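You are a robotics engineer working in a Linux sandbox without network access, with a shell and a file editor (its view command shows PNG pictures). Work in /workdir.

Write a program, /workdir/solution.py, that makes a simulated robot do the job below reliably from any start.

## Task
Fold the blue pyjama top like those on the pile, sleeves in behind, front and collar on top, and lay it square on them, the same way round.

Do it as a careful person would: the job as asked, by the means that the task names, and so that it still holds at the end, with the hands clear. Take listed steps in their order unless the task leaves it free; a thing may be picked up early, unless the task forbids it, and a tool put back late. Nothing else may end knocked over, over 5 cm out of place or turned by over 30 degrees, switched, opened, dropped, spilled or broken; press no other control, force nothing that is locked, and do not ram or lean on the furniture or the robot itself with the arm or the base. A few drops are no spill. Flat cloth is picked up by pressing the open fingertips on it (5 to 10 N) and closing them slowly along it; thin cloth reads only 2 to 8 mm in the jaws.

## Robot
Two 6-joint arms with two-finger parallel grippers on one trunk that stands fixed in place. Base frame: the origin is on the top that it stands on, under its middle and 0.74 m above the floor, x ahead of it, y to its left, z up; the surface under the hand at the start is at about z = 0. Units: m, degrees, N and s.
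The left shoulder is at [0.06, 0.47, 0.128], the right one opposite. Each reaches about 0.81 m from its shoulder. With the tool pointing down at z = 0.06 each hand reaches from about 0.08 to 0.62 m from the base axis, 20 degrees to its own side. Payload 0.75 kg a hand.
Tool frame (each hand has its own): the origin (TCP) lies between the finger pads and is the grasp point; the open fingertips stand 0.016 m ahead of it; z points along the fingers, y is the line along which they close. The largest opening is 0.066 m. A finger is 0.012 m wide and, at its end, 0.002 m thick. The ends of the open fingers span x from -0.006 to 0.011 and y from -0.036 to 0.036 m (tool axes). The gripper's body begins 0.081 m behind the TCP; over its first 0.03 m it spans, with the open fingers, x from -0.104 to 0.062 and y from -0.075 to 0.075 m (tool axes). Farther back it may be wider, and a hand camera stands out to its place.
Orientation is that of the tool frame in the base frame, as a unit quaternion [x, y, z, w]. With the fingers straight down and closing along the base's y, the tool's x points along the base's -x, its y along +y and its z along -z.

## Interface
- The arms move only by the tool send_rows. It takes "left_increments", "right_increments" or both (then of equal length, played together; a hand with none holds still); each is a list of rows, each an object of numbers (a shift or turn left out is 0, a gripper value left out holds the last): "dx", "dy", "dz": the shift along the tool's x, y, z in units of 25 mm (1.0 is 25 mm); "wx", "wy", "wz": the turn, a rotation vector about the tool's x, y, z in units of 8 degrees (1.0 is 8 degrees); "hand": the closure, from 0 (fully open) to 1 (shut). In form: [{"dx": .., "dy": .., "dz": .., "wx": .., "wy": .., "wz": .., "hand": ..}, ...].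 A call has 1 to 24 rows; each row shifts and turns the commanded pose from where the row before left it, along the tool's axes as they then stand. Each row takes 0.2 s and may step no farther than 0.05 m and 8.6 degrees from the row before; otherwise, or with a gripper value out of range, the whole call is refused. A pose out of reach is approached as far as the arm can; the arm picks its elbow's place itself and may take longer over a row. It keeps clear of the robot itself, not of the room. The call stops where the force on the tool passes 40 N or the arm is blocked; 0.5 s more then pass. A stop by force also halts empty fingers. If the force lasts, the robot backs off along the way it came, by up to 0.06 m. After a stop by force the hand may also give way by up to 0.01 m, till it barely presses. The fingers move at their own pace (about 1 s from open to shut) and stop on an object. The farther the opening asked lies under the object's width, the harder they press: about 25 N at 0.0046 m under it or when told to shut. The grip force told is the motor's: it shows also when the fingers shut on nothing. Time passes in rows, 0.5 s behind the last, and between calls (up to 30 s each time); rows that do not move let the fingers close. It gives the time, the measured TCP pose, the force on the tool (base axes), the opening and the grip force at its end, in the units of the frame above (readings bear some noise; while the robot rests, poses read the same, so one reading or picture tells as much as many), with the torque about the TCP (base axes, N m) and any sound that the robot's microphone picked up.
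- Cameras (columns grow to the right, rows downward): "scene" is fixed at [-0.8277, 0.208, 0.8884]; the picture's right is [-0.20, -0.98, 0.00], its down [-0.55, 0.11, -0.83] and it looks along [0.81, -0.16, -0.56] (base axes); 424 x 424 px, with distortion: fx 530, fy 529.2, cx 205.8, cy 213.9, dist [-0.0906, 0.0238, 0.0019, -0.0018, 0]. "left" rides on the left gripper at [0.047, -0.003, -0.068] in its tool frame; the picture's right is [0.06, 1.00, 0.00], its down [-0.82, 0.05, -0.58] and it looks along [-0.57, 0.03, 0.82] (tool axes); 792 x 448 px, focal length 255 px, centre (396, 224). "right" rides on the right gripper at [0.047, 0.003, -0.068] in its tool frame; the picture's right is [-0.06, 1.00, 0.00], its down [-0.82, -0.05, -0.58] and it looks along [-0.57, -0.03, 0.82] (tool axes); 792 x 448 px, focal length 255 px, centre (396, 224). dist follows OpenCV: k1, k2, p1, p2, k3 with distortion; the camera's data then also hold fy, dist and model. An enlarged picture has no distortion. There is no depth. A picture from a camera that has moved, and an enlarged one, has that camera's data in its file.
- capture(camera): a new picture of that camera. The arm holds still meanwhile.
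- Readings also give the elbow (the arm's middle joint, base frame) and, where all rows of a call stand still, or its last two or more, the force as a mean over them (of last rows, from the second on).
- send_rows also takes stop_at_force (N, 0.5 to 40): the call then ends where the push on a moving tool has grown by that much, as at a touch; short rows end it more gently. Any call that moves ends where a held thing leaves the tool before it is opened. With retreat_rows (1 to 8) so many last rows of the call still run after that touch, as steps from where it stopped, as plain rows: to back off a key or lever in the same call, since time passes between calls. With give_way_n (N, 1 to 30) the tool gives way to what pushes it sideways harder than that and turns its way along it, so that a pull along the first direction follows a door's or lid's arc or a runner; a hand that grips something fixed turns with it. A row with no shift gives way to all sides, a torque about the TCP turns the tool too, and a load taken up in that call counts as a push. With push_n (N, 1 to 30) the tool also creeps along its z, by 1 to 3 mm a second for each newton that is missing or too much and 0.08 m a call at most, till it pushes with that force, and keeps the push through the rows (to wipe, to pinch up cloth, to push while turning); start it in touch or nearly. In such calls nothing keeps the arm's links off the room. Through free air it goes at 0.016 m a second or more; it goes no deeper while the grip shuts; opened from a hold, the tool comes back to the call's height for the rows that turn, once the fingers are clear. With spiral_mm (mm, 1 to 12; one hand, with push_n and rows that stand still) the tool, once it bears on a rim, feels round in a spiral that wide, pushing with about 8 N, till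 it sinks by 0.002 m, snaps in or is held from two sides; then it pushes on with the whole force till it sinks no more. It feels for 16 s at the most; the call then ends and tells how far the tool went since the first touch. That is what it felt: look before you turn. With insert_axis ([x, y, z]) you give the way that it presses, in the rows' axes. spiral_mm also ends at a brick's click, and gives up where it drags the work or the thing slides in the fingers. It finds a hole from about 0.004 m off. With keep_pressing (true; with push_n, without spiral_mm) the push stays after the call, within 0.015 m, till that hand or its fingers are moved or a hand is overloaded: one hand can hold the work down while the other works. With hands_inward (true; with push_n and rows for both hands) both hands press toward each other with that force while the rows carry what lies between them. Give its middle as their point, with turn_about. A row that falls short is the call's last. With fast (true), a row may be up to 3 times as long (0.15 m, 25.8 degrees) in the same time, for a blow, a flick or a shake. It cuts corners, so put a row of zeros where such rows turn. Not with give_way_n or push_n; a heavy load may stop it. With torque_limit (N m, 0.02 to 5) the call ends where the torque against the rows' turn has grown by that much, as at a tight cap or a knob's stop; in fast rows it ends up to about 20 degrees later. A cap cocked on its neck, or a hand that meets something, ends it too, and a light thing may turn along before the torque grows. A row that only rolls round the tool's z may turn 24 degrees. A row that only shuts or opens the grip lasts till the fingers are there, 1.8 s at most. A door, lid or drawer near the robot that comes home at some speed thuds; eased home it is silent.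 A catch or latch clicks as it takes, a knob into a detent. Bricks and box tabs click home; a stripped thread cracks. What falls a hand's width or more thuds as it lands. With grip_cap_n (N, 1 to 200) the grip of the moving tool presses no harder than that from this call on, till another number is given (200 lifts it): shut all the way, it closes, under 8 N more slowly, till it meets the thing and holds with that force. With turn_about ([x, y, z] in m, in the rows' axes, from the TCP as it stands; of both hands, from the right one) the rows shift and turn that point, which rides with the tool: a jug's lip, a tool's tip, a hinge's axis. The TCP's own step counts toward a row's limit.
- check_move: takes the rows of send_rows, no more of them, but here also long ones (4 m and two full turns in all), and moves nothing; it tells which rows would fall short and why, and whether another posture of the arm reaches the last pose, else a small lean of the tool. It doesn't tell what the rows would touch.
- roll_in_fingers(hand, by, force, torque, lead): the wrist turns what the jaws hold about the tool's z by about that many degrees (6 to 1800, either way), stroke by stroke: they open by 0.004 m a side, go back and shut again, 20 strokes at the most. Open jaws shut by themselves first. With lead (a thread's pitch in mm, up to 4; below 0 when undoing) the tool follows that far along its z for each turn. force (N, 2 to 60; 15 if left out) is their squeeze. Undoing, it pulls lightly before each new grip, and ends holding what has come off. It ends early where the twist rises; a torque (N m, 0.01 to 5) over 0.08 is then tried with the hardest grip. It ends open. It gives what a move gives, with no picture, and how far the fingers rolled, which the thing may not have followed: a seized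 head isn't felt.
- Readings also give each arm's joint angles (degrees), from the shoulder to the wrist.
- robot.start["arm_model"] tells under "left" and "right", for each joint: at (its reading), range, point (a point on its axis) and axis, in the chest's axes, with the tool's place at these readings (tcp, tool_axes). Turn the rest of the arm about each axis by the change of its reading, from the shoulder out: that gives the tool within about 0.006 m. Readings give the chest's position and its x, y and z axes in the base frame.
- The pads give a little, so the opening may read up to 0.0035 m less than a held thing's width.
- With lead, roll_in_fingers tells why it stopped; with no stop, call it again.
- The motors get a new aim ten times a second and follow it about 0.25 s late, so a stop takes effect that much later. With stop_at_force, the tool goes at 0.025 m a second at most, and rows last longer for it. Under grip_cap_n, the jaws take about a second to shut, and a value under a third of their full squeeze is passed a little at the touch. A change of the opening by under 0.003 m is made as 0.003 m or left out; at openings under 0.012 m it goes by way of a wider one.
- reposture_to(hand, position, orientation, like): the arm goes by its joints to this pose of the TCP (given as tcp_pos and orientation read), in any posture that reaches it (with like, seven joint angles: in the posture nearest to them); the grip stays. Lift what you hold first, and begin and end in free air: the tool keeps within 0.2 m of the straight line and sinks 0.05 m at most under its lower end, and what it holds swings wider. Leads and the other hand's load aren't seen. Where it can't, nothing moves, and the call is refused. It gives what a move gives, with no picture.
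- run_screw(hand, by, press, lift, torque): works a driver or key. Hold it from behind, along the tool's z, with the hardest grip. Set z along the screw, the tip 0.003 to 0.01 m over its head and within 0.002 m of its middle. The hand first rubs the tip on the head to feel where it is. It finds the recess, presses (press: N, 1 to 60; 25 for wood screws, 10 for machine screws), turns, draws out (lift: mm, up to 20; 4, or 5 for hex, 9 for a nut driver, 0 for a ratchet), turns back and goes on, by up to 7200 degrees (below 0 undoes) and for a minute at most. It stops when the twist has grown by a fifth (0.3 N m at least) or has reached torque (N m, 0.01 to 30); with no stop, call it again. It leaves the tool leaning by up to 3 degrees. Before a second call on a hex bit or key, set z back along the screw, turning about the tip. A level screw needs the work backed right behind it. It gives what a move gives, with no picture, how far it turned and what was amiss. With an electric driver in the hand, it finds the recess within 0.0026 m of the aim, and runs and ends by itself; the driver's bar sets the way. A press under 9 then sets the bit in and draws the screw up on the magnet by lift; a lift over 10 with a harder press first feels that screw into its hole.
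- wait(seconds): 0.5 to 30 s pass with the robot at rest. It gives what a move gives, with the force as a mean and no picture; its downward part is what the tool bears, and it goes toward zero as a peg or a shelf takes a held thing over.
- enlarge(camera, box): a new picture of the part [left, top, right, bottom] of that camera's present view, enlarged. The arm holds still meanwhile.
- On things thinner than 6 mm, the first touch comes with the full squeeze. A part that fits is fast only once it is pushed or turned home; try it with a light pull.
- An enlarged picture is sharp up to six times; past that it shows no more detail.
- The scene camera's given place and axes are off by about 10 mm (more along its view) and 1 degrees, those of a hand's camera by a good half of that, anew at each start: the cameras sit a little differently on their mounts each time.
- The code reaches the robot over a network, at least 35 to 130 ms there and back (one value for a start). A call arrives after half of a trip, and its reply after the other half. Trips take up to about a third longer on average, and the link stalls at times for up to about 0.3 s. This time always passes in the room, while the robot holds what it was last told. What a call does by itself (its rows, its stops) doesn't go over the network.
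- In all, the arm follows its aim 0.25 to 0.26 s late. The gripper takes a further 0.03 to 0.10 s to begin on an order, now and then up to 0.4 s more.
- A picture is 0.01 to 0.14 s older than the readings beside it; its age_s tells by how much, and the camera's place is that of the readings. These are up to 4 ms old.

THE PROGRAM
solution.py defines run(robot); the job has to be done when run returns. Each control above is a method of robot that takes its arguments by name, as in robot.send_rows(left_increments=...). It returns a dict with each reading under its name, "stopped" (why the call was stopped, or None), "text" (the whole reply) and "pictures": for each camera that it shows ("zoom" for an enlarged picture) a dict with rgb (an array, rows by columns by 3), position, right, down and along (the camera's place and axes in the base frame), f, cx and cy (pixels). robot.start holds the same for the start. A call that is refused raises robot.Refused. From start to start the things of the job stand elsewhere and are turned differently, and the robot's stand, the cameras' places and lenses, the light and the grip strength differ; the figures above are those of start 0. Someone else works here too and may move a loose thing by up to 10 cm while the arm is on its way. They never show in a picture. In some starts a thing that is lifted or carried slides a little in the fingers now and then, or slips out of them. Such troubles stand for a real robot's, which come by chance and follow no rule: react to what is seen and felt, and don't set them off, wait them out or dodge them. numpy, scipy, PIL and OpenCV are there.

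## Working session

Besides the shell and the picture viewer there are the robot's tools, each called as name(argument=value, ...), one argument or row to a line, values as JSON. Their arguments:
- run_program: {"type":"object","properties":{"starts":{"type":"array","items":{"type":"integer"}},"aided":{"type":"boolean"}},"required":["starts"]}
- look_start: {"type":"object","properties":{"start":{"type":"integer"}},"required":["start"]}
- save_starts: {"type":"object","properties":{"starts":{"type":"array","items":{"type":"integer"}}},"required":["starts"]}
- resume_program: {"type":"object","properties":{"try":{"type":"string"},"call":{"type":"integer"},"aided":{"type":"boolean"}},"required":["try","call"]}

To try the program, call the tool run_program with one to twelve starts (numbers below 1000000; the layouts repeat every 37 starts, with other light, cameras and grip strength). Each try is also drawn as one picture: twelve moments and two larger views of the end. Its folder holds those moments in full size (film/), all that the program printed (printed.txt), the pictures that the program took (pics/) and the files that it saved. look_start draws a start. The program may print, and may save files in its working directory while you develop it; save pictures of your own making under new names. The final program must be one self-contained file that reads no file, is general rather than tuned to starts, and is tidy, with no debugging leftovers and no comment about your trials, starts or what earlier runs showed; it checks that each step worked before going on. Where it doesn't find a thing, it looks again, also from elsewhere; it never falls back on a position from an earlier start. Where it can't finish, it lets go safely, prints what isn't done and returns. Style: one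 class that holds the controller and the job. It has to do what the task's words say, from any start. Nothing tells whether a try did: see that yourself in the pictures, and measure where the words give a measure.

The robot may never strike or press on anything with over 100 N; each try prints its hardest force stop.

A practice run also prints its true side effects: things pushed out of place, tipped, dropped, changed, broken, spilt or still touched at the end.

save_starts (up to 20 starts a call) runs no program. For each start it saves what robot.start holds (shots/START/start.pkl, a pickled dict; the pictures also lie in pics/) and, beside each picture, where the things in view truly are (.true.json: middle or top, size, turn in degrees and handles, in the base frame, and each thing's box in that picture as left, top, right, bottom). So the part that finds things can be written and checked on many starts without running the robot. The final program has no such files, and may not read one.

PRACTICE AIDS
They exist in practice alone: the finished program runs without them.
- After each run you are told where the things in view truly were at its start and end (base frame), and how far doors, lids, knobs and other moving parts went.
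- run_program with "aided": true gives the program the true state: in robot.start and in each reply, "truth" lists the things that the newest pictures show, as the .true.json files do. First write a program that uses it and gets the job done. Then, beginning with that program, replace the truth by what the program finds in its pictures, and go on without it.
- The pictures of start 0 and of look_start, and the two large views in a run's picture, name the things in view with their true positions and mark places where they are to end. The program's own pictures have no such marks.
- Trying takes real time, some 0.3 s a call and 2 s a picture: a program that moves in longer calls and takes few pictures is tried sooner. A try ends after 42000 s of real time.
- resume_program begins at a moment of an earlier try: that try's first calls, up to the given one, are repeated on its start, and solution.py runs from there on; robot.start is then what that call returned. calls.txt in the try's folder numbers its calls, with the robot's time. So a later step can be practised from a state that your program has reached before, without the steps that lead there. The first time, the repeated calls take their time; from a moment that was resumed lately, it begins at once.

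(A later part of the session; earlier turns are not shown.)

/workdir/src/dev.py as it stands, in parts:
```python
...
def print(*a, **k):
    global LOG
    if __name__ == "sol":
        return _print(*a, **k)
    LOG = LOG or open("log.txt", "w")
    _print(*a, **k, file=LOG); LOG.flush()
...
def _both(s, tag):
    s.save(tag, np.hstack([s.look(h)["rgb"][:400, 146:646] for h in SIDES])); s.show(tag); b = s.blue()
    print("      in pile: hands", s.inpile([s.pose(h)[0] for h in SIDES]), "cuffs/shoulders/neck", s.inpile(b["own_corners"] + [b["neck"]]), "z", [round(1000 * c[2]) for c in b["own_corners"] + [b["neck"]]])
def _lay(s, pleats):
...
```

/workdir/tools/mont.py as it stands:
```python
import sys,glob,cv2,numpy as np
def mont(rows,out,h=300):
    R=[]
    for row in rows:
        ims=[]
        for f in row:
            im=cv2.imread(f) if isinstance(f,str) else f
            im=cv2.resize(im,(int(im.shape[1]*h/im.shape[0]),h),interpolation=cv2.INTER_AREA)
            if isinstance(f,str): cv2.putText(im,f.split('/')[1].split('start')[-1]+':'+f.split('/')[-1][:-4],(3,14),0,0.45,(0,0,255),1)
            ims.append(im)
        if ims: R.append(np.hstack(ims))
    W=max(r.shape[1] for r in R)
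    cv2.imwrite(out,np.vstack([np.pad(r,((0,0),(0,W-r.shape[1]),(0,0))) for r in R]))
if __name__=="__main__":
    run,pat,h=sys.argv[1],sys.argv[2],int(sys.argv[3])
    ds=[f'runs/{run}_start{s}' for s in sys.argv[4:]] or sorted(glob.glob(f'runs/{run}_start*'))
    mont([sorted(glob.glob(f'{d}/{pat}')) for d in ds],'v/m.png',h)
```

View /workdir/v/a.png

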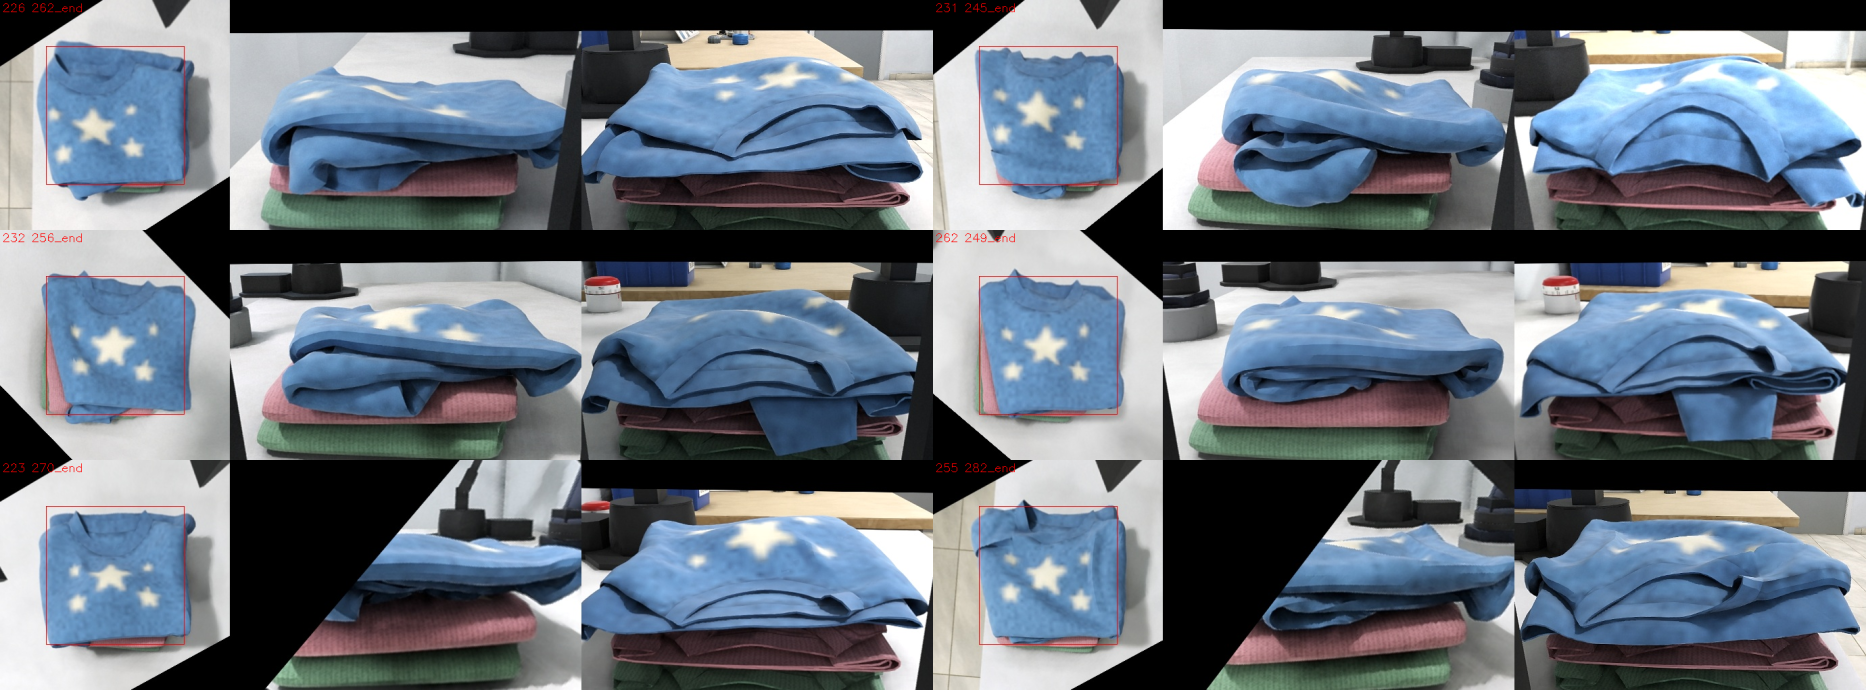

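View /workdir/v/b.png

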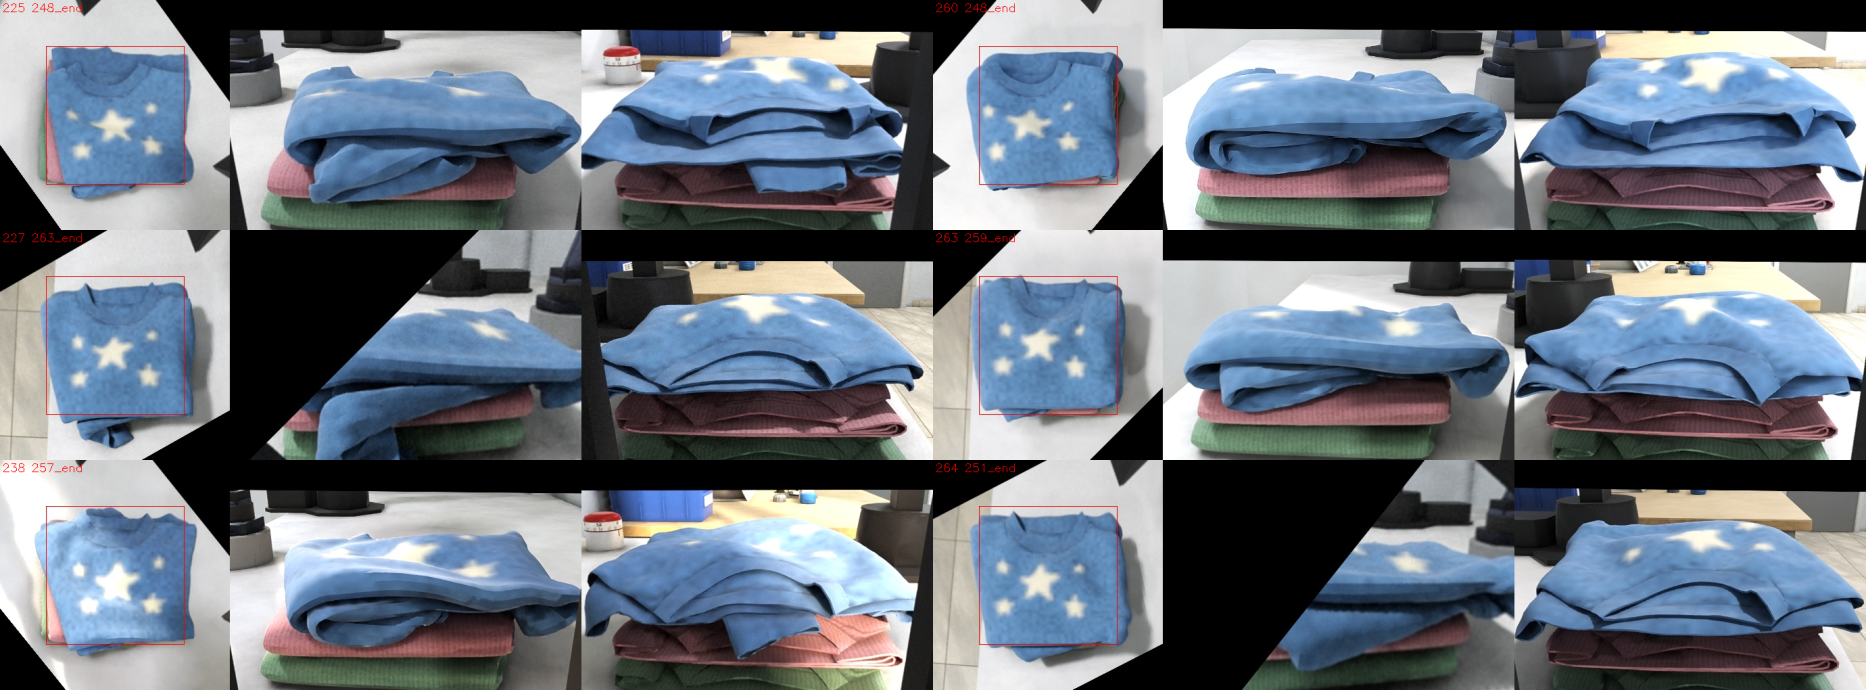

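```bash
cd /workdir && for s in 226 231 232 262 223 255 225 260 227 263 238 264; do echo "== $s"; grep -E "in pile" runs/024_start$s/log.txt | sed 's/      in pile: //; s/cuffs\/shoulders\/neck//' | cut -c1-200; done; python3 tools/pk.py 024 'hang' 420 c 226 231 232 262 223 255 225 260 227 263 238 264
```

```text
== 226
hands [[11, -8], [4, 141]]  [[-106, 73], [-45, -39], [20, 114], [-22, 79], [-9, 136]] z [54, 276, 561, 284, 444]
hands [[98, -14], [91, 135]]  [[-106, 71], [61, -13], [106, 109], [79, 79], [85, 136]] z [50, 169, 444, 169, 330]
hands [[-133, -75], [-117, 83]]  [[-106, 71], [-11, -69], [-111, 53], [-47, 41], [-135, 80]] z [48, 57, 234, 68, 123]
hands [[-27, -83], [-19, 70]]  [[-105, 70], [-10, -69], [-8, 41], [-48, 41], [-66, 66]] z [46, 60, 171, 68, 76]
hands [[92, -87], [94, 73]]  [[-106, 70], [-11, -70], [90, 44], [-46, 42], [-36, 77]] z [49, 53, 53, 62, 63]
== 231
hands [[10, -2], [2, 147]]  [[-115, 97], [0, -43], [18, 130], [3, 143], [22, 159]] z [44, 252, 542, 311, 479]
hands [[98, -11], [89, 139]]  [[-107, 103], [75, -48], [105, 120], [72, 128], [95, 154]] z [35, 148, 428, 195, 363]
hands [[-135, -68], [-123, 86]]  [[-107, 103], [-5, -81], [-113, 62], [-54, 94], [-128, 109]] z [35, 55, 222, 59, 160]
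hands [[-29, -75], [-24, 70]]  [[-107, 103], [-2, -83], [-14, 48], [-55, 93], [-44, 91]] z [35, 57, 164, 58, 101]
hands [[89, -76], [86, 72]]  [[-108, 103], [1, -91], [76, 54], [-56, 90], [-1, 91]] z [35, 56, 70, 57, 57]
== 232
hands [[-14, 141], [-11, -5]]  [[-55, 115], [11, -11], [14, 120], [-6, 134], [-8, 159]] z [35, 270, 562, 292, 464]
hands [[77, 136], [78, -16]]  [[-57, 115], [90, -25], [108, 116], [83, 111], [85, 147]] z [32, 167, 452, 189, 358]
hands [[-132, 87], [-144, -64]]  [[-57, 115], [-6, -67], [-107, 67], [-60, 92], [-131, 106]] z [32, 54, 237, 57, 162]
hands [[-27, 78], [-37, -81]]  [[-57, 115], [-3, -69], [-7, 57], [-62, 91], [-49, 95]] z [33, 54, 190, 56, 123]
hands [[82, 73], [84, -83]]  [[-57, 115], [-1, -70], [93, 56], [-62, 91], [5, 96]] z [33, 53, 62, 56, 62]
== 262
hands [[-12, 143], [-4, -4]]  [[-47, 120], [33, -29], [8, 118], [6, 146], [2, 159]] z [39, 269, 555, 303, 478]
hands [[76, 137], [83, -15]]  [[-46, 115], [114, -45], [98, 110], [82, 120], [89, 148]] z [38, 171, 447, 198, 371]
hands [[-129, 89], [-140, -67]]  [[-47, 115], [13, -76], [-115, 58], [-41, 80], [-135, 99]] z [36, 53, 232, 58, 161]
hands [[-27, 77], [-31, -80]]  [[-47, 115], [14, -76], [-11, 48], [-44, 78], [-38, 87]] z [37, 53, 186, 58, 119]
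hands [[87, 77], [88, -83]]  [[-47, 115], [16, -76], [87, 52], [-43, 79], [-1, 91]] z [37, 53, 60, 57, 65]
== 223
hands [[16, -6], [5, 146]]  [[-102, -3], [48, 21], [18, 121], [-19, 95], [-2, 145]] z [57, 257, 535, 308, 471]
hands [[107, -12], [92, 128]]  [[-98, -10], [118, 6], [108, 106], [52, 59], [69, 128]] z [56, 153, 408, 194, 344]
hands [[-131, -65], [-117, 86]]  [[-99, -12], [52, -40], [-112, 54], [-88, 50], [-136, 90]] z [54, 64, 214, 54, 152]
hands [[-22, -71], [-19, 73]]  [[-98, -12], [51, -40], [-12, 45], [-90, 50], [-54, 83]] z [52, 66, 153, 57, 99]
hands [[94, -74], [93, 75]]  [[-100, -13], [56, -38], [67, 49], [-89, 50], [-10, 87]] z [54, 57, 53, 54, 59]
== 255
hands [[25, 0], [7, 143]]  [[-55, 82], [21, -23], [17, 119], [-23, 137], [-27, 146]] z [59, 259, 550, 341, 510]
hands [[111, -12], [92, 130]]  [[-51, 56], [119, -51], [100, 113], [64, 112], [77, 141]] z [57, 156, 428, 213, 381]
hands [[-126, -66], [-117, 86]]  [[-52, 56], [13, -79], [-116, 64], [-89, 55], [-146, 98]] z [56, 54, 230, 55, 186]
hands [[-21, -74], [-21, 69]]  [[-52, 56], [13, -79], [-14, 51], [-88, 55], [-45, 89]] z [56, 55, 171, 54, 128]
hands [[96, -80], [90, 71]]  [[-51, 56], [16, -80], [79, 52], [-88, 54], [13, 92]] z [55, 53, 53, 54, 59]
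== 225
hands [[-8, 140], [-7, -4]]  [[-46, 112], [9, -25], [11, 107], [-6, 90], [-6, 123]] z [46, 277, 549, 286, 439]
hands [[79, 133], [83, -19]]  [[-49, 111], [77, -44], [101, 98], [72, 65], [83, 109]] z [53, 173, 441, 184, 339]
hands [[-125, 84], [-139, -66]]  [[-50, 110], [8, -78], [-112, 49], [-43, 40], [-133, 69]] z [52, 54, 229, 65, 140]
hands [[-22, 76], [-31, -82]]  [[-50, 110], [8, -78], [-16, 37], [-45, 38], [-51, 54]] z [52, 53, 185, 65, 101]
hands [[90, 67], [91, -86]]  [[-50, 110], [9, -79], [83, 31], [-40, 37], [-15, 58]] z [51, 53, 65, 61, 67]
== 260
hands [[13, -6], [-3, 143]]  [[-90, 25], [-12, -62], [8, 106], [-30, 80], [-15, 129]] z [56, 272, 539, 307, 462]
hands [[104, -6], [88, 139]]  [[-91, 22], [76, -50], [100, 109], [65, 85], [79, 131]] z [58, 160, 421, 194, 351]
hands [[-131, -66], [-123, 84]]  [[-92, 22], [-9, -91], [-117, 47], [-74, 36], [-143, 70]] z [56, 53, 219, 62, 141]
hands [[-25, -74], [-23, 71]]  [[-93, 21], [-9, -91], [-20, 37], [-77, 36], [-73, 55]] z [56, 53, 162, 63, 92]
hands [[91, -81], [86, 72]]  [[-92, 20], [-2, -91], [62, 38], [-72, 37], [-27, 62]] z [56, 53, 59, 59, 60]
== 227
hands [[14, -10], [-6, 136]]  [[-42, 41], [17, -48], [9, 121], [-22, 118], [-11, 150]] z [57, 283, 541, 320, 485]
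hands [[104, -18], [81, 124]]  [[-32, 36], [124, -45], [105, 110], [67, 87], [79, 141]] z [59, 181, 423, 200, 362]
hands [[-133, -74], [-125, 77]]  [[-32, 36], [-10, -88], [-116, 56], [-79, 64], [-131, 97]] z [57, 54, 220, 53, 166]
hands [[-26, -83], [-29, 62]]  [[-33, 36], [-16, -103], [-8, 41], [-85, 60], [-44, 76]] z [57, 10, 165, 53, 105]
hands [[88, -90], [85, 63]]  [[-32, 36], [-17, -102], [84, 42], [-83, 60], [5, 85]] z [56, 9, 60, 53, 60]
== 263
hands [[17, 5], [9, 137]]  [[-84, 77], [20, -36], [22, 123], [-25, 131], [-9, 156]] z [56, 259, 546, 316, 483]
hands [[109, -6], [90, 128]]  [[-84, 72], [134, -34], [105, 112], [75, 89], [82, 135]] z [59, 162, 419, 193, 357]
hands [[-128, -62], [-116, 84]]  [[-90, 68], [10, -67], [-111, 61], [-81, 77], [-138, 100]] z [56, 59, 220, 57, 170]
hands [[-24, -69], [-17, 70]]  [[-91, 67], [9, -71], [-9, 47], [-83, 76], [-49, 79]] z [55, 60, 163, 58, 105]
hands [[94, -77], [94, 71]]  [[-90, 67], [12, -76], [82, 53], [-81, 75], [4, 93]] z [55, 54, 59, 56, 59]
== 238
hands [[-9, 141], [-15, -1]]  [[-8, 108], [10, -35], [14, 116], [-1, 135], [3, 156]] z [44, 275, 566, 304, 476]
hands [[80, 136], [80, -16]]  [[-7, 110], [81, -49], [104, 114], [75, 116], [87, 147]] z [48, 167, 453, 200, 370]
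hands [[-127, 86], [-140, -65]]  [[-11, 108], [6, -87], [-107, 63], [-76, 77], [-125, 98]] z [50, 53, 231, 60, 157]
hands [[-22, 77], [-30, -82]]  [[-11, 108], [8, -87], [-9, 52], [-91, 65], [-56, 83]] z [50, 53, 189, 56, 125]
hands [[90, 70], [90, -88]]  [[-9, 109], [9, -87], [87, 50], [-88, 65], [6, 84]] z [49, 53, 74, 54, 63]
== 264
hands [[13, -8], [0, 132]]  [[-41, 59], [-14, -3], [25, 113], [-21, 119], [-8, 147]] z [56, 285, 543, 317, 484]
hands [[102, -23], [86, 128]]  [[-36, 56], [81, -1], [107, 102], [62, 99], [77, 142]] z [59, 183, 424, 201, 367]
hands [[-134, -78], [-124, 72]]  [[-36, 56], [-17, -36], [-104, 41], [-81, 66], [-138, 93]] z [57, 79, 220, 58, 163]
hands [[-29, -85], [-25, 59]]  [[-36, 56], [-18, -36], [3, 27], [-83, 65], [-53, 80]] z [57, 81, 164, 57, 106]
hands [[90, -91], [86, 63]]  [[-35, 56], [-13, -36], [92, 25], [-81, 65], [0, 86]] z [57, 75, 53, 53, 59]
```

View /workdir/v/c.png

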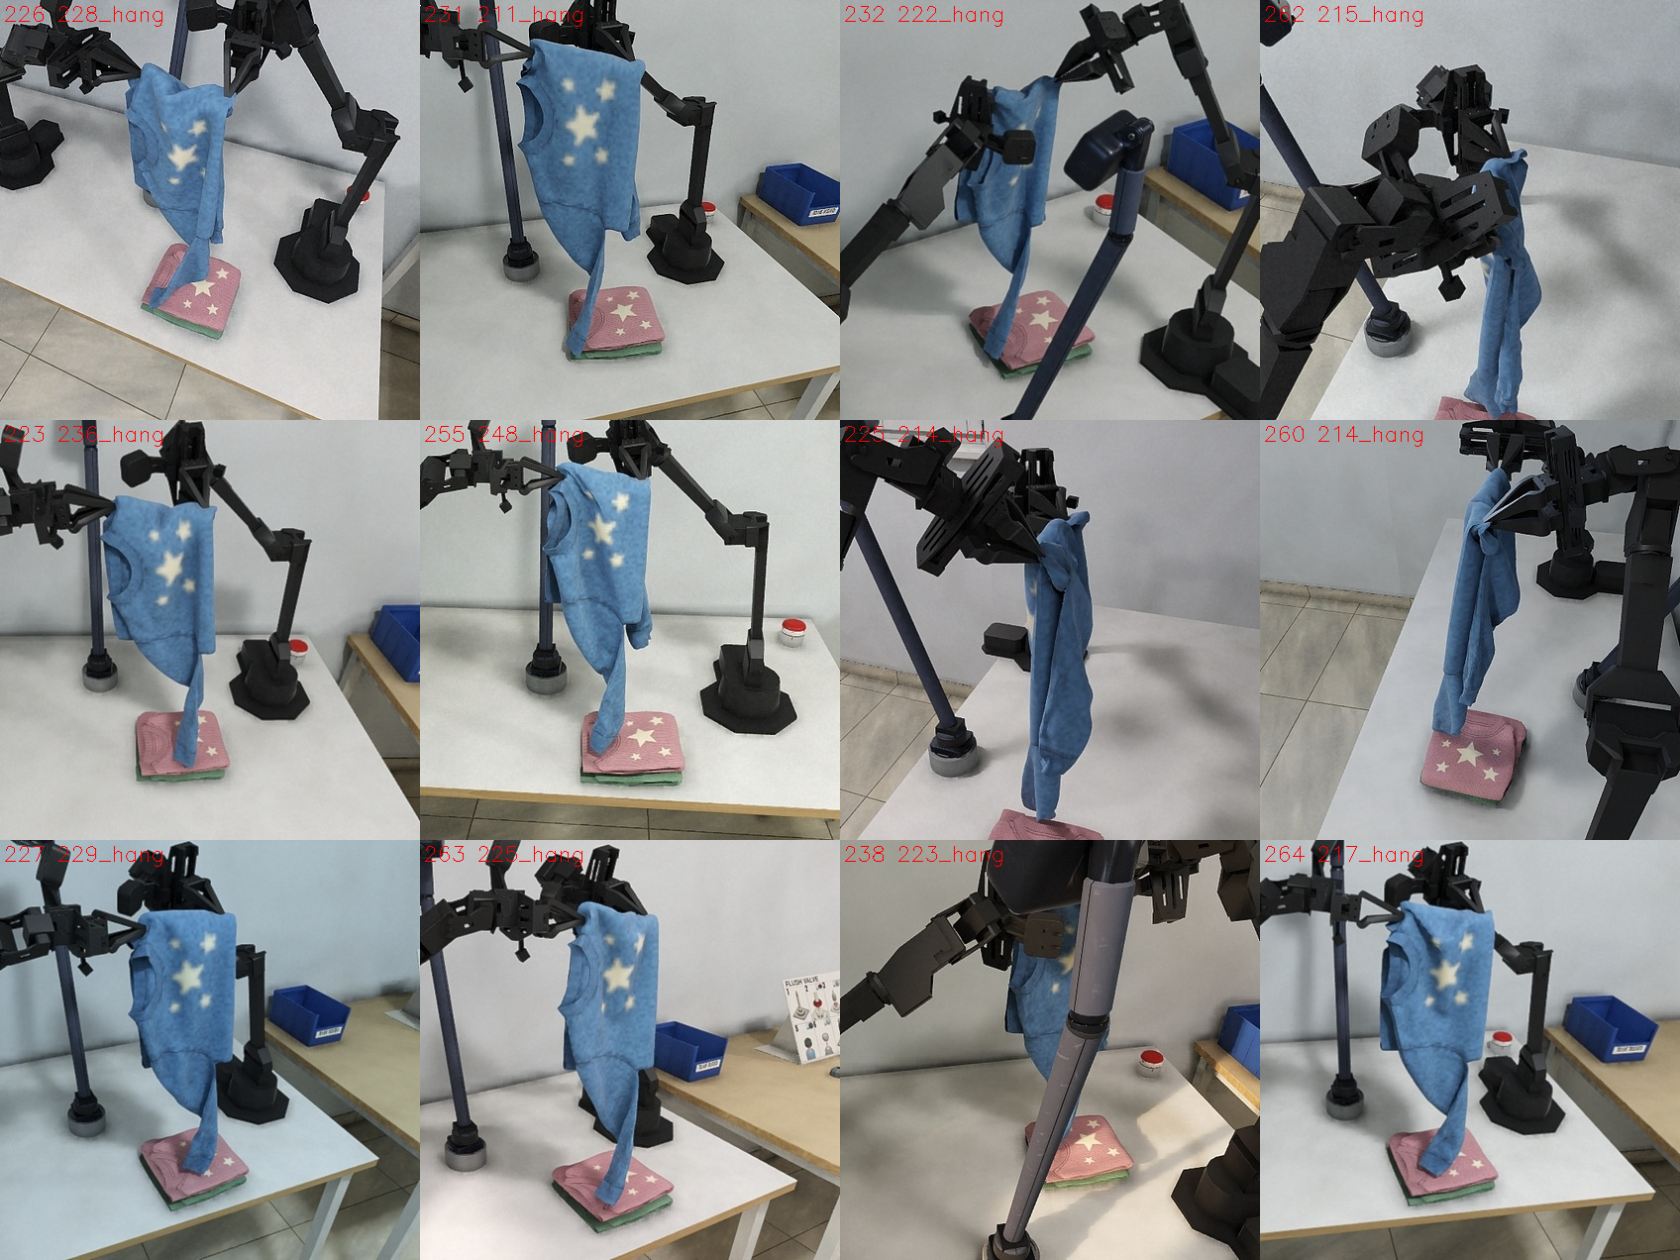

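```bash
cd /workdir && for s in 233 247 225 232 238 245 226 227 255 223 231 235; do echo "== $s $(grep -E "in pile" runs/022_start$s/log.txt | sed 's/      in pile: //; s/cuffs\/shoulders\/neck//' | cut -c1-200 | sed -n '1p;5p' | tr '\n' '|')"; done; grep -n "HANG\|PLEATS =" -A0 src_022/a_head.py; grep carry runs/024_start232/log.txt | cut -c1-220;  grep carry runs/024_start223/log.txt | cut -c1-220
```

```text
== 233 hands [[-3, 14], [5, 175]]  [[-56, 53], [-7, 10], [15, 148], [-25, 145], [-23, 177]] z [78, 303, 562, 338, 502]|hands [[86, -82], [82, 65]]  [[-45, 43], [20, -35], [84, 54], [-72, 70], [-2, 89]] z [56, 58, 54, 53, 59]|
== 247 hands [[-7, 6], [4, 163]]  [[-24, 92], [23, -4], [17, 131], [-20, 128], [-21, 164]] z [80, 306, 562, 351, 511]|hands [[82, -85], [82, 58]]  [[-24, 67], [-2, -82], [76, 46], [-62, 69], [6, 82]] z [57, 53, 61, 53, 70]|
== 225 hands [[-2, 169], [-4, 12]]  [[-53, 73], [56, 7], [20, 150], [-29, 140], [7, 156]] z [77, 326, 570, 341, 496]|hands [[86, 68], [89, -84]]  [[-49, 51], [47, -41], [93, 51], [-45, 67], [0, 80]] z [54, 61, 73, 53, 57]|
== 232 hands [[2, 168], [7, 10]]  [[-38, 32], [13, -2], [29, 159], [-23, 170], [-20, 189]] z [64, 312, 580, 348, 515]|hands [[84, 61], [86, -83]]  [[-37, 21], [-29, -46], [92, 49], [-82, 104], [22, 97]] z [57, 53, 64, 53, 60]|
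== 238 hands [[2, 166], [11, 6]]  [[-36, 70], [25, 0], [21, 143], [-20, 173], [0, 182]] z [55, 301, 584, 339, 506]|hands [[88, 67], [93, -83]]  [[-41, 63], [2, -58], [94, 55], [-75, 83], [7, 86]] z [53, 54, 69, 53, 56]|
== 245 hands [[-2, 163], [-11, 3]]  [[-57, -17], [35, -17], [18, 137], [-8, 79], [-20, 135]] z [77, 323, 587, 324, 467]|hands [[82, 59], [81, -83]]  [[-53, -36], [21, -62], [92, 31], [-25, -2], [-26, 51]] z [55, 63, 80, 66, 59]|
== 226 hands [[4, 7], [14, 166]]  [[-11, 117], [-30, 23], [32, 135], [-8, 117], [-18, 166]] z [88, 310, 565, 348, 505]|hands [[97, -85], [94, 65]]  [[-17, 85], [-37, -43], [88, 46], [-56, 63], [5, 91]] z [53, 53, 58, 54, 65]|
== 227 hands [[3, 9], [1, 163]]  [[2, 100], [63, 37], [32, 131], [-3, 112], [-26, 161]] z [82, 325, 574, 340, 499]|hands [[85, -94], [86, 60]]  [[4, 74], [9, -45], [91, 39], [-50, 35], [-26, 67]] z [58, 58, 58, 55, 67]|
== 255 hands [[4, 11], [11, 167]]  [[-21, 94], [59, 47], [24, 123], [14, 92], [-18, 144]] z [89, 316, 572, 345, 497]|hands [[97, -83], [93, 61]]  [[-50, 62], [30, 4], [73, 33], [-41, 29], [-11, 70]] z [53, 76, 64, 61, 66]|
== 223 hands [[10, 15], [12, 161]]  [[-12, 102], [-35, 32], [28, 137], [-11, 121], [-26, 163]] z [78, 310, 558, 343, 507]|hands [[93, -90], [94, 58]]  [[-24, 89], [-19, -37], [74, 38], [-65, 53], [5, 78]] z [56, 53, 65, 62, 71]|
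== 231 hands [[0, 9], [1, 162]]  [[-49, 92], [44, 25], [23, 129], [-10, 128], [-15, 168]] z [78, 308, 563, 349, 512]|hands [[92, -88], [86, 59]]  [[-71, 84], [24, -41], [78, 38], [-75, 56], [4, 81]] z [54, 54, 64, 70, 69]|
== 235 hands [[-5, 6], [5, 171]]  [[-31, 81], [-40, 13], [25, 128], [51, 107], [-17, 143]] z [92, 332, 554, 351, 489]|hands [[81, -86], [80, 61]]  [[-20, 68], [-38, -61], [68, 46], [-33, 49], [8, 90]] z [57, 53, 58, 61, 54]|
64:HANG = [(0.0, 0.15, 0.545, 0.02, 0.0), (0.005, 0.1, 0.545, 0.02, 0.0)]
65:PLEATS = [[(0.01, 0.1, 0.515, 0.02, 0.0), (0.09, 0.09, 0.415, 0.02, 0.0)],
      carry l [0.439 0.055 0.08 ] lean   5/  5 cant   5 q [  45.   47.   43.    7.   89. -134.] r [0.292 0.052 0.08 ] lean  35/ 35 cant  -0 q [ 78.  40.  63. -36.  72.  87.]
      carry l [0.433 0.036 0.2  ] lean   0/  5 cant  20 q [  44.   36.   42.   14.   87. -133.] r [0.287 0.033 0.2  ] lean  35/ 35 cant  -0 q [ 78.  33.  53. -34.  86.  77.]
      carry l [0.435 0.019 0.28 ] lean   5/  5 cant  35 q [  44.   28.   46.   18.   76. -114.] r [ 0.301 -0.038  0.28 ] lean  35/ 35 cant  -0 q [ 71.  10.  73. -27.  74.  51.]
      carry l [ 0.405 -0.001  0.36 ] lean  10/  5 cant  45 q [ 52.  20.  48.   6.  67. -88.] r [ 0.3   -0.103  0.36 ] lean  35/ 35 cant   0 q [ 61.  -4.  75. -10.  76.  16.]
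      carry l [ 0.346 -0.022  0.44 ] lean  20/  5 cant  55 q [ 67.  17.  41. -21.  68. -55.] r [ 0.297 -0.159  0.44 ] lean  35/ 35 cant  -0 q [ 45.  -4.  57.  14.  94. -20.]
      carry l [ 0.272 -0.058  0.53 ] lean  45/  5 cant  75 q [ 79.  14.  43. -39.  52. -47.] r [ 0.266 -0.204  0.53 ] lean  40/ 35 cant -20 q [ 43.  -6.  41.  16. 103. -42.]
      carry l [ 0.271 -0.083  0.57 ] lean  49/  5 cant  96 q [ 78.  17.  42. -48.  37. -54.] r [ 0.264 -0.229  0.57 ] lean  40/ 35 cant -40 q [ 49. -12.  43.   1.  95. -53.]
      carry l [ 0.291 -0.084  0.55 ] lean  49/  5 cant  90 q [ 76.  17.  42. -41.  38. -55.] r [ 0.284 -0.23   0.55 ] lean  40/ 35 cant -35 q [ 41. -12.  46.  10.  95. -54.]
      carry l [ 0.36  -0.092  0.465] lean  40/  5 cant  75 q [ 70.  24.  40. -38.  45. -45.] r [ 0.354 -0.238  0.465] lean  35/ 35 cant -15 q [ 25.  -3.  51.  25. 101. -56.]
      carry l [ 0.231 -0.121  0.34 ] lean  30/  5 cant  50 q [ 85.  29.  42. -40.  68. -20.] r [ 0.22  -0.267  0.34 ] lean  35/ 35 cant  -5 q [ 31. -34. 105.  26.  85. -55.]
      carry l [ 0.144 -0.133  0.26 ] lean  30/  5 cant  25 q [ 89.  31.  47. -21.  70.  -9.] r [ 0.123 -0.278  0.27 ] lean  35/ 35 cant  -0 q [ 52. -51. 126.  20.  76. -36.]
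      carry l [ 0.174 -0.14   0.25 ] lean  30/  5 cant  20 q [ 84.  34.  42. -13.  71. -14.] r [ 0.156 -0.285  0.26 ] lean  35/ 35 cant  -0 q [ 36. -48. 127.  27.  79. -52.]
      carry l [ 0.249 -0.149  0.222] lean  35/  5 cant  15 q [ 73.  36.  44.  -1.  62. -24.] r [ 0.237 -0.295  0.228] lean  35/ 35 cant  -0 q [ 18. -34. 126.  34.  77. -74.]
      carry l [ 0.316 -0.156  0.165] lean  35/  5 cant  20 q [ 68.  41.  46.  -1.  53. -30.] r [ 0.309 -0.302  0.165] lean  35/ 35 cant  -0 q [ 11. -18. 127.  37.  67. -90.]
      carry l [ 0.351 -0.157  0.11 ] lean  30/  5 cant  25 q [ 67.  49.  43.  -9.  51. -29.] r [ 0.344 -0.303  0.11 ] lean  35/ 35 cant  -0 q [  10.   -7.  127.   41.   59. -100.]
      carry l [ 0.36  -0.158  0.09 ] lean  30/  5 cant  25 q [ 66.  50.  44.  -8.  49. -29.] r [ 0.353 -0.304  0.09 ] lean  35/ 35 cant  -0 q [   9.   -3.  127.   43.   56. -103.]
      carry l [ 0.338 -0.056  0.08 ] lean -15/-13 cant   5 q [  66.   46.   47.  -12.   77. -110.] r [ 0.189 -0.059  0.08 ] lean  35/ 35 cant  -0 q [ 89.  17. 102. -39.  65. 106.]
      carry l [ 0.337 -0.037  0.2  ] lean -15/-13 cant  15 q [  64.   32.   49.   -8.   79. -113.] r [ 0.189 -0.04   0.2  ] lean  35/ 35 cant  -0 q [ 89.  14.  83. -35.  83.  92.]
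      carry l [0.296 0.034 0.28 ] lean -20/-25 cant  10 q [ 70.  25.  47. -21. 100. -88.] r [ 0.162 -0.029  0.28 ] lean  35/ 35 cant  -0 q [ 91.   6.  78. -32.  81.  67.]
      carry l [0.271 0.097 0.36 ] lean -20/-25 cant  20 q [ 73.  15.  47. -29. 110. -66.] r [ 0.173 -0.015  0.36 ] lean  35/ 35 cant  -0 q [ 85.   5.  63. -20.  82.  34.]
      carry l [0.251 0.151 0.44 ] lean -15/-25 cant  40 q [ 81.   9.  44. -49. 117. -43.] r [0.218 0.006 0.44 ] lean  45/ 35 cant   0 q [69. 10. 45.  6. 81. -7.]
      carry l [0.251 0.192 0.53 ] lean  -7/-25 cant  66 q [ 89.   7.  43. -79. 114. -44.] r [0.267 0.045 0.53 ] lean  80/ 35 cant   0 q [ 54.  15.  42.  51.  59. -41.]
      carry l [0.249 0.217 0.57 ] lean  -2/-25 cant  71 q [ 91.   2.  43. -82. 110. -48.] r [0.264 0.069 0.57 ] lean  85/ 35 cant -175 q [ 56.  17.  42.  63.  46. -45.]
      carry l [0.229 0.215 0.55 ] lean  -2/-25 cant  66 q [ 94.   2.  44. -80. 115. -46.] r [0.245 0.067 0.55 ] lean  85/ 35 cant  -5 q [ 58.  16.  39.  50.  53. -44.]
      carry l [0.159 0.212 0.465] lean   7/-25 cant  60 q [108. -12.  75. -68. 116. -20.] r [0.174 0.065 0.465] lean  60/ 35 cant  -5 q [ 71.  12.  45.  22.  66. -27.]
      carry l [0.286 0.261 0.34 ] lean -20/-25 cant  25 q [ 62.  -4.  78. -33. 114. -29.] r [0.297 0.113 0.34 ] lean  55/ 35 cant  -5 q [ 59.  29.  43.  31.  62. -42.]
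      carry l [0.381 0.286 0.27 ] lean -25/-25 cant  10 q [ 43.   9.  73. -25. 110. -45.] r [0.382 0.138 0.26 ] lean  55/ 35 cant -20 q [ 55.  38.  44.  31.  49. -61.]
      carry l [0.347 0.289 0.26 ] lean -25/-25 cant   5 q [ 44.   6.  79. -21. 111. -44.] r [0.351 0.141 0.25 ] lean  50/ 35 cant -15 q [ 59.  37.  43.  25.  53. -51.]
      carry l [0.266 0.286 0.228] lean -25/-25 cant  -0 q [ 51.  -3.  95. -14. 108. -34.] r [0.276 0.138 0.222] lean  40/ 35 cant  -5 q [ 65.  36.  46.  18.  62. -36.]
      carry l [0.193 0.283 0.165] lean -15/-13 cant  -0 q [ 60. -14. 117.  -6.  91. -23.] r [0.209 0.135 0.165] lean  35/ 35 cant   0 q [ 72.  33.  60.  17.  56. -30.]
      carry l [0.158 0.279 0.11 ] lean -15/-13 cant  -0 q [ 67. -13. 127.  -4.  80. -16.] r [0.174 0.131 0.11 ] lean  35/ 35 cant   0 q [ 75.  31.  72.  17.  44. -30.]
      carry l [0.149 0.278 0.09 ] lean -15/-13 cant  -0 q [ 69. -11. 130.  -4.  76. -14.] r [0.165 0.13  0.09 ] lean  35/ 35 cant   0 q [ 76.  32.  76.  18.  40. -30.]
```

```bash
cd /workdir && python3 tools/pk.py 024 'z0,z1,z2,z3,z4' 150 a 232 223 227 263 225 226; cat tools/t12.py
```

```text
"""Dry run of spread, align, fold and tuck for reach. env V verbose, VAR variant index"""
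import sys,os,time; sys.path.insert(0,'/workdir/tools')
from fake import *; from tr import truth
import cv2; from sol import *
os.makedirs('/tmp/w',exist_ok=True); os.chdir('/tmp/w'); rnd=np.random.default_rng(int(os.environ.get('SEED',1)))
if os.environ.get('VAR'): sol.__dict__.update(sol.VARS[int(os.environ['VAR'])])
for k in [int(a) for a in sys.argv[1:]] or range(37):
    r=Fake(k); f=sol.DevFolder(r); L=[]; sol.print=lambda *a,**k:L.append(' '.join(map(str,a))); T=truth(k); f.scene=f.both=f.keep=lambda *a:None; f.save=lambda *a:None; f.white={h:np.full(3,200,"f4") for h in SIDES}
    f.side=1 if T['pink']['centre'][1]>0 else -1; f.edge=min(.56,{5:.37,33:.362,22:.42,4:.416}.get(k,.5)) if f.side>0 else .56
    f.pile=np.r_[T['pink']['centre'][:2],T['pink']['yaw']]
    m=np.zeros(sol.MAP_SHAPE,'u1'); c=np.array(T['blue']['own_corners'])[:2,:2]; cv2.line(m,*[tuple(to_cell(p).astype(int).tolist()) for p in c],1,15); f.cloth=m>0
    f.travel({h:f.home(h) for h in sol.SIDES}); y=-.115*f.side; toward=-f.side*(-1 if os.environ.get('FLIP') else 1); stage='survey'; t0=time.time()
    try:
        for centre in (np.array([.3,-.08*f.side]),MAP[f.cloth].mean(0).clip([.2,-.2],[.3,.2]),np.array([.3,y])):
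            for inner in SIDES: f.settle_at({h:f.overlook(h,centre+np.array([0,SIGN[h]*(.08 if h==inner else .31)])) for h in SIDES})
        stage='spread'
        f.spread(toward); f.pile=f.stand()+rnd.uniform(-1,1,3)*[.02,.02,10]; x=(0.25 if toward>0 else min(.41,f.edge-.0)); stage='align'
        a=(0 if toward>0 else 180)+rnd.uniform(-5,5); top=dict(origin=np.array([x+rnd.uniform(-.02,.02),y-f.side*rnd.uniform(.035,.06)]),axes=rot(2,a)[:2,:2],length=.232,star=.06)
        f.travel({h:f.home(h) for h in sol.SIDES}); f.align(top); stage='fold'
        top['origin']=top['origin']+.032*top['axes'][:,0]; top["length"]=.2; top["star"]=.088
        f.travel({h:f.home(h) for h in sol.SIDES}); f.fold_onto_pile(top); stage='look'; h=SIDES[f.side<0]; o=f.overhead(h,at(f.pile,.07),.42)
        for sd in range(0):
            for pl in (-.08,.08):
                f.settle_at({h:o,OTHER[h]:f.aside(OTHER[h])})
                try: f.tuck(sd,pl,.125,.1)
                except sol.GiveUp as e: L.append(f'!! tuck {sd} {pl}')
        if hasattr(sol,'pat'): sol.pat(f)
        stage='ok'
    except sol.GiveUp as e: stage+=repr(e)
    if os.environ.get("V"): print(*L,sep="\n")
    print(k,f.side,stage,f.pile,'t',round(r.st['t']),'cpu',round(time.time()-t0),[l for l in L if '!!' in l][:5],sorted(r.warn)[:1])
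```

View /workdir/v/a.png

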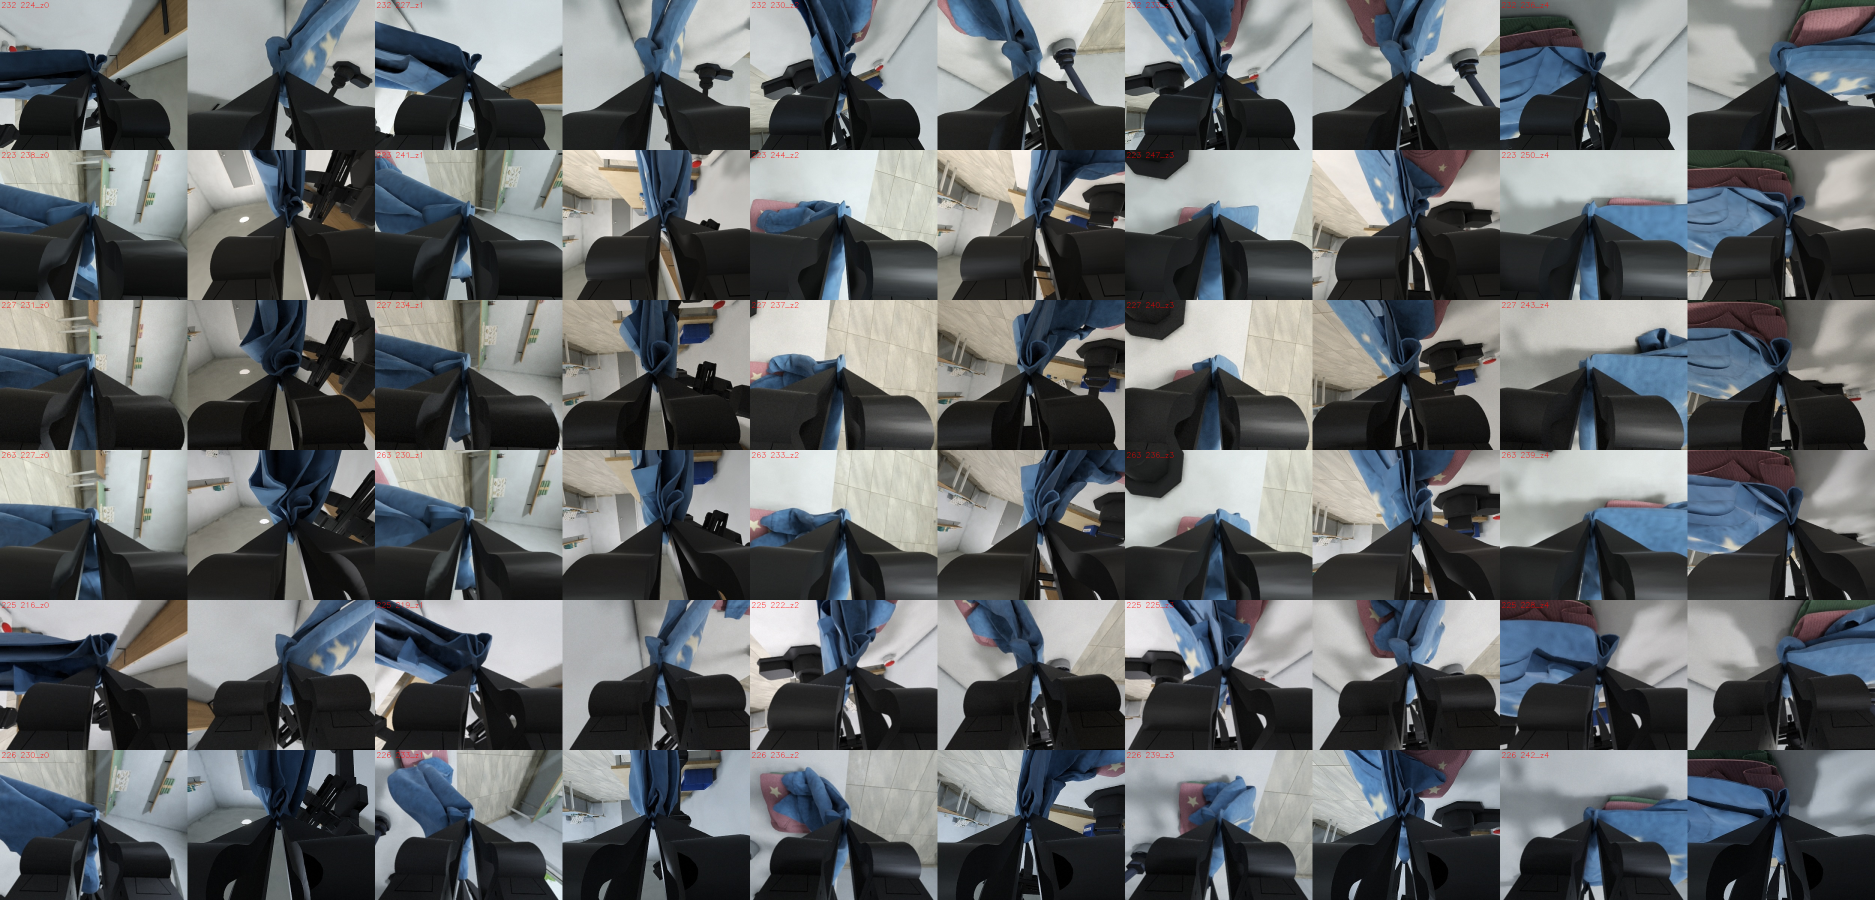

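```bash
cd /workdir && cat > tools/pre.py <<'E'
"""pre.py RUN starts: truth in the top's frame before the lift, and the pinch readings"""
import sys,re,ast,numpy as np
run=sys.argv[1]
for s in sys.argv[2:]:
    L=open(f'/workdir/runs/{run}_start{s}/log.txt').read().split('\n')
    i=max(k for k,l in enumerate(L) if l.startswith('TOP {')); top=ast.literal_eval(L[i][4:])
    t=[l for l in L[:i] if l.strip().startswith('truth')][-1]
    nums=np.array([float(x) for x in re.findall(r'-?\d+\.?\d*(?:e-?\d+)?',t)])
    P=nums[:15].reshape(5,3)[:,:2]; ax=np.array(top['axes']); Q=((P-top['origin'])@ax*1000).round().astype(int)
    print(s,'len',top['length'],'star',top['star'],'cuffs/shoulders/neck',Q.tolist(),[l.split(None,2)[2] for l in L[i:] if 'press #' in l])
E
python3 tools/pre.py 024 226 231 232 262 223 255 225 260 227 263 238 264; python3 tools/pk.py 024 'A#-1' 330 a 226 231 232 262 223 255 225 260 227 263 238 264
```

```text
226 len 0.2 star 0.091 cuffs/shoulders/neck [[-20, 280], [-92, -153], [139, -159], [149, 156], [181, 0]] ["45 {'left': 7.0, 'right': 3.8}"]
231 len 0.194 star 0.09 cuffs/shoulders/neck [[-5, 253], [21, -232], [139, -157], [158, 146], [191, 3]] ["45 {'left': 5.9, 'right': 2.9}"]
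232 len 0.2 star 0.089 cuffs/shoulders/neck [[1, 298], [2, -196], [147, -154], [158, 156], [195, -4]] ["45 {'left': 5.0, 'right': 6.3}"]
262 len 0.2 star 0.089 cuffs/shoulders/neck [[-13, 266], [-7, -179], [143, -159], [156, 152], [192, -7]] ["45 {'left': 6.1, 'right': 4.5}"]
223 len 0.2 star 0.092 cuffs/shoulders/neck [[-25, 276], [48, -222], [139, -158], [155, 151], [188, 0]] ["45 {'left': 6.4, 'right': 7.1}"]
255 len 0.202 star 0.091 cuffs/shoulders/neck [[48, 253], [101, -233], [135, -163], [113, 146], [169, -13]] ["45 {'left': 6.8, 'right': 6.6}"]
225 len 0.198 star 0.083 cuffs/shoulders/neck [[-9, 264], [-15, -214], [132, -154], [129, 145], [165, -2]] ["45 {'left': 4.1, 'right': 6.2}"]
260 len 0.2 star 0.091 cuffs/shoulders/neck [[-16, 268], [-54, -165], [133, -158], [136, 149], [177, -6]] ["45 {'left': 7.4, 'right': 6.2}"]
227 len 0.204 star 0.089 cuffs/shoulders/neck [[80, 231], [40, -155], [152, -157], [159, 164], [206, 2]] ["45 {'left': 6.4, 'right': 4.1}"]
263 len 0.196 star 0.09 cuffs/shoulders/neck [[-17, 281], [3, -212], [137, -159], [154, 155], [187, 0]] ["45 {'left': 5.0, 'right': 4.5}"]
238 len 0.2 star 0.09 cuffs/shoulders/neck [[72, 260], [11, -231], [147, -156], [159, 154], [193, -5]] ["45 {'left': 5.4, 'right': 5.6}"]
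264 len 0.204 star 0.091 cuffs/shoulders/neck [[90, 236], [15, -247], [151, -154], [163, 160], [201, -2]] ["45 {'left': 3.6, 'right': 5.6}"]
```

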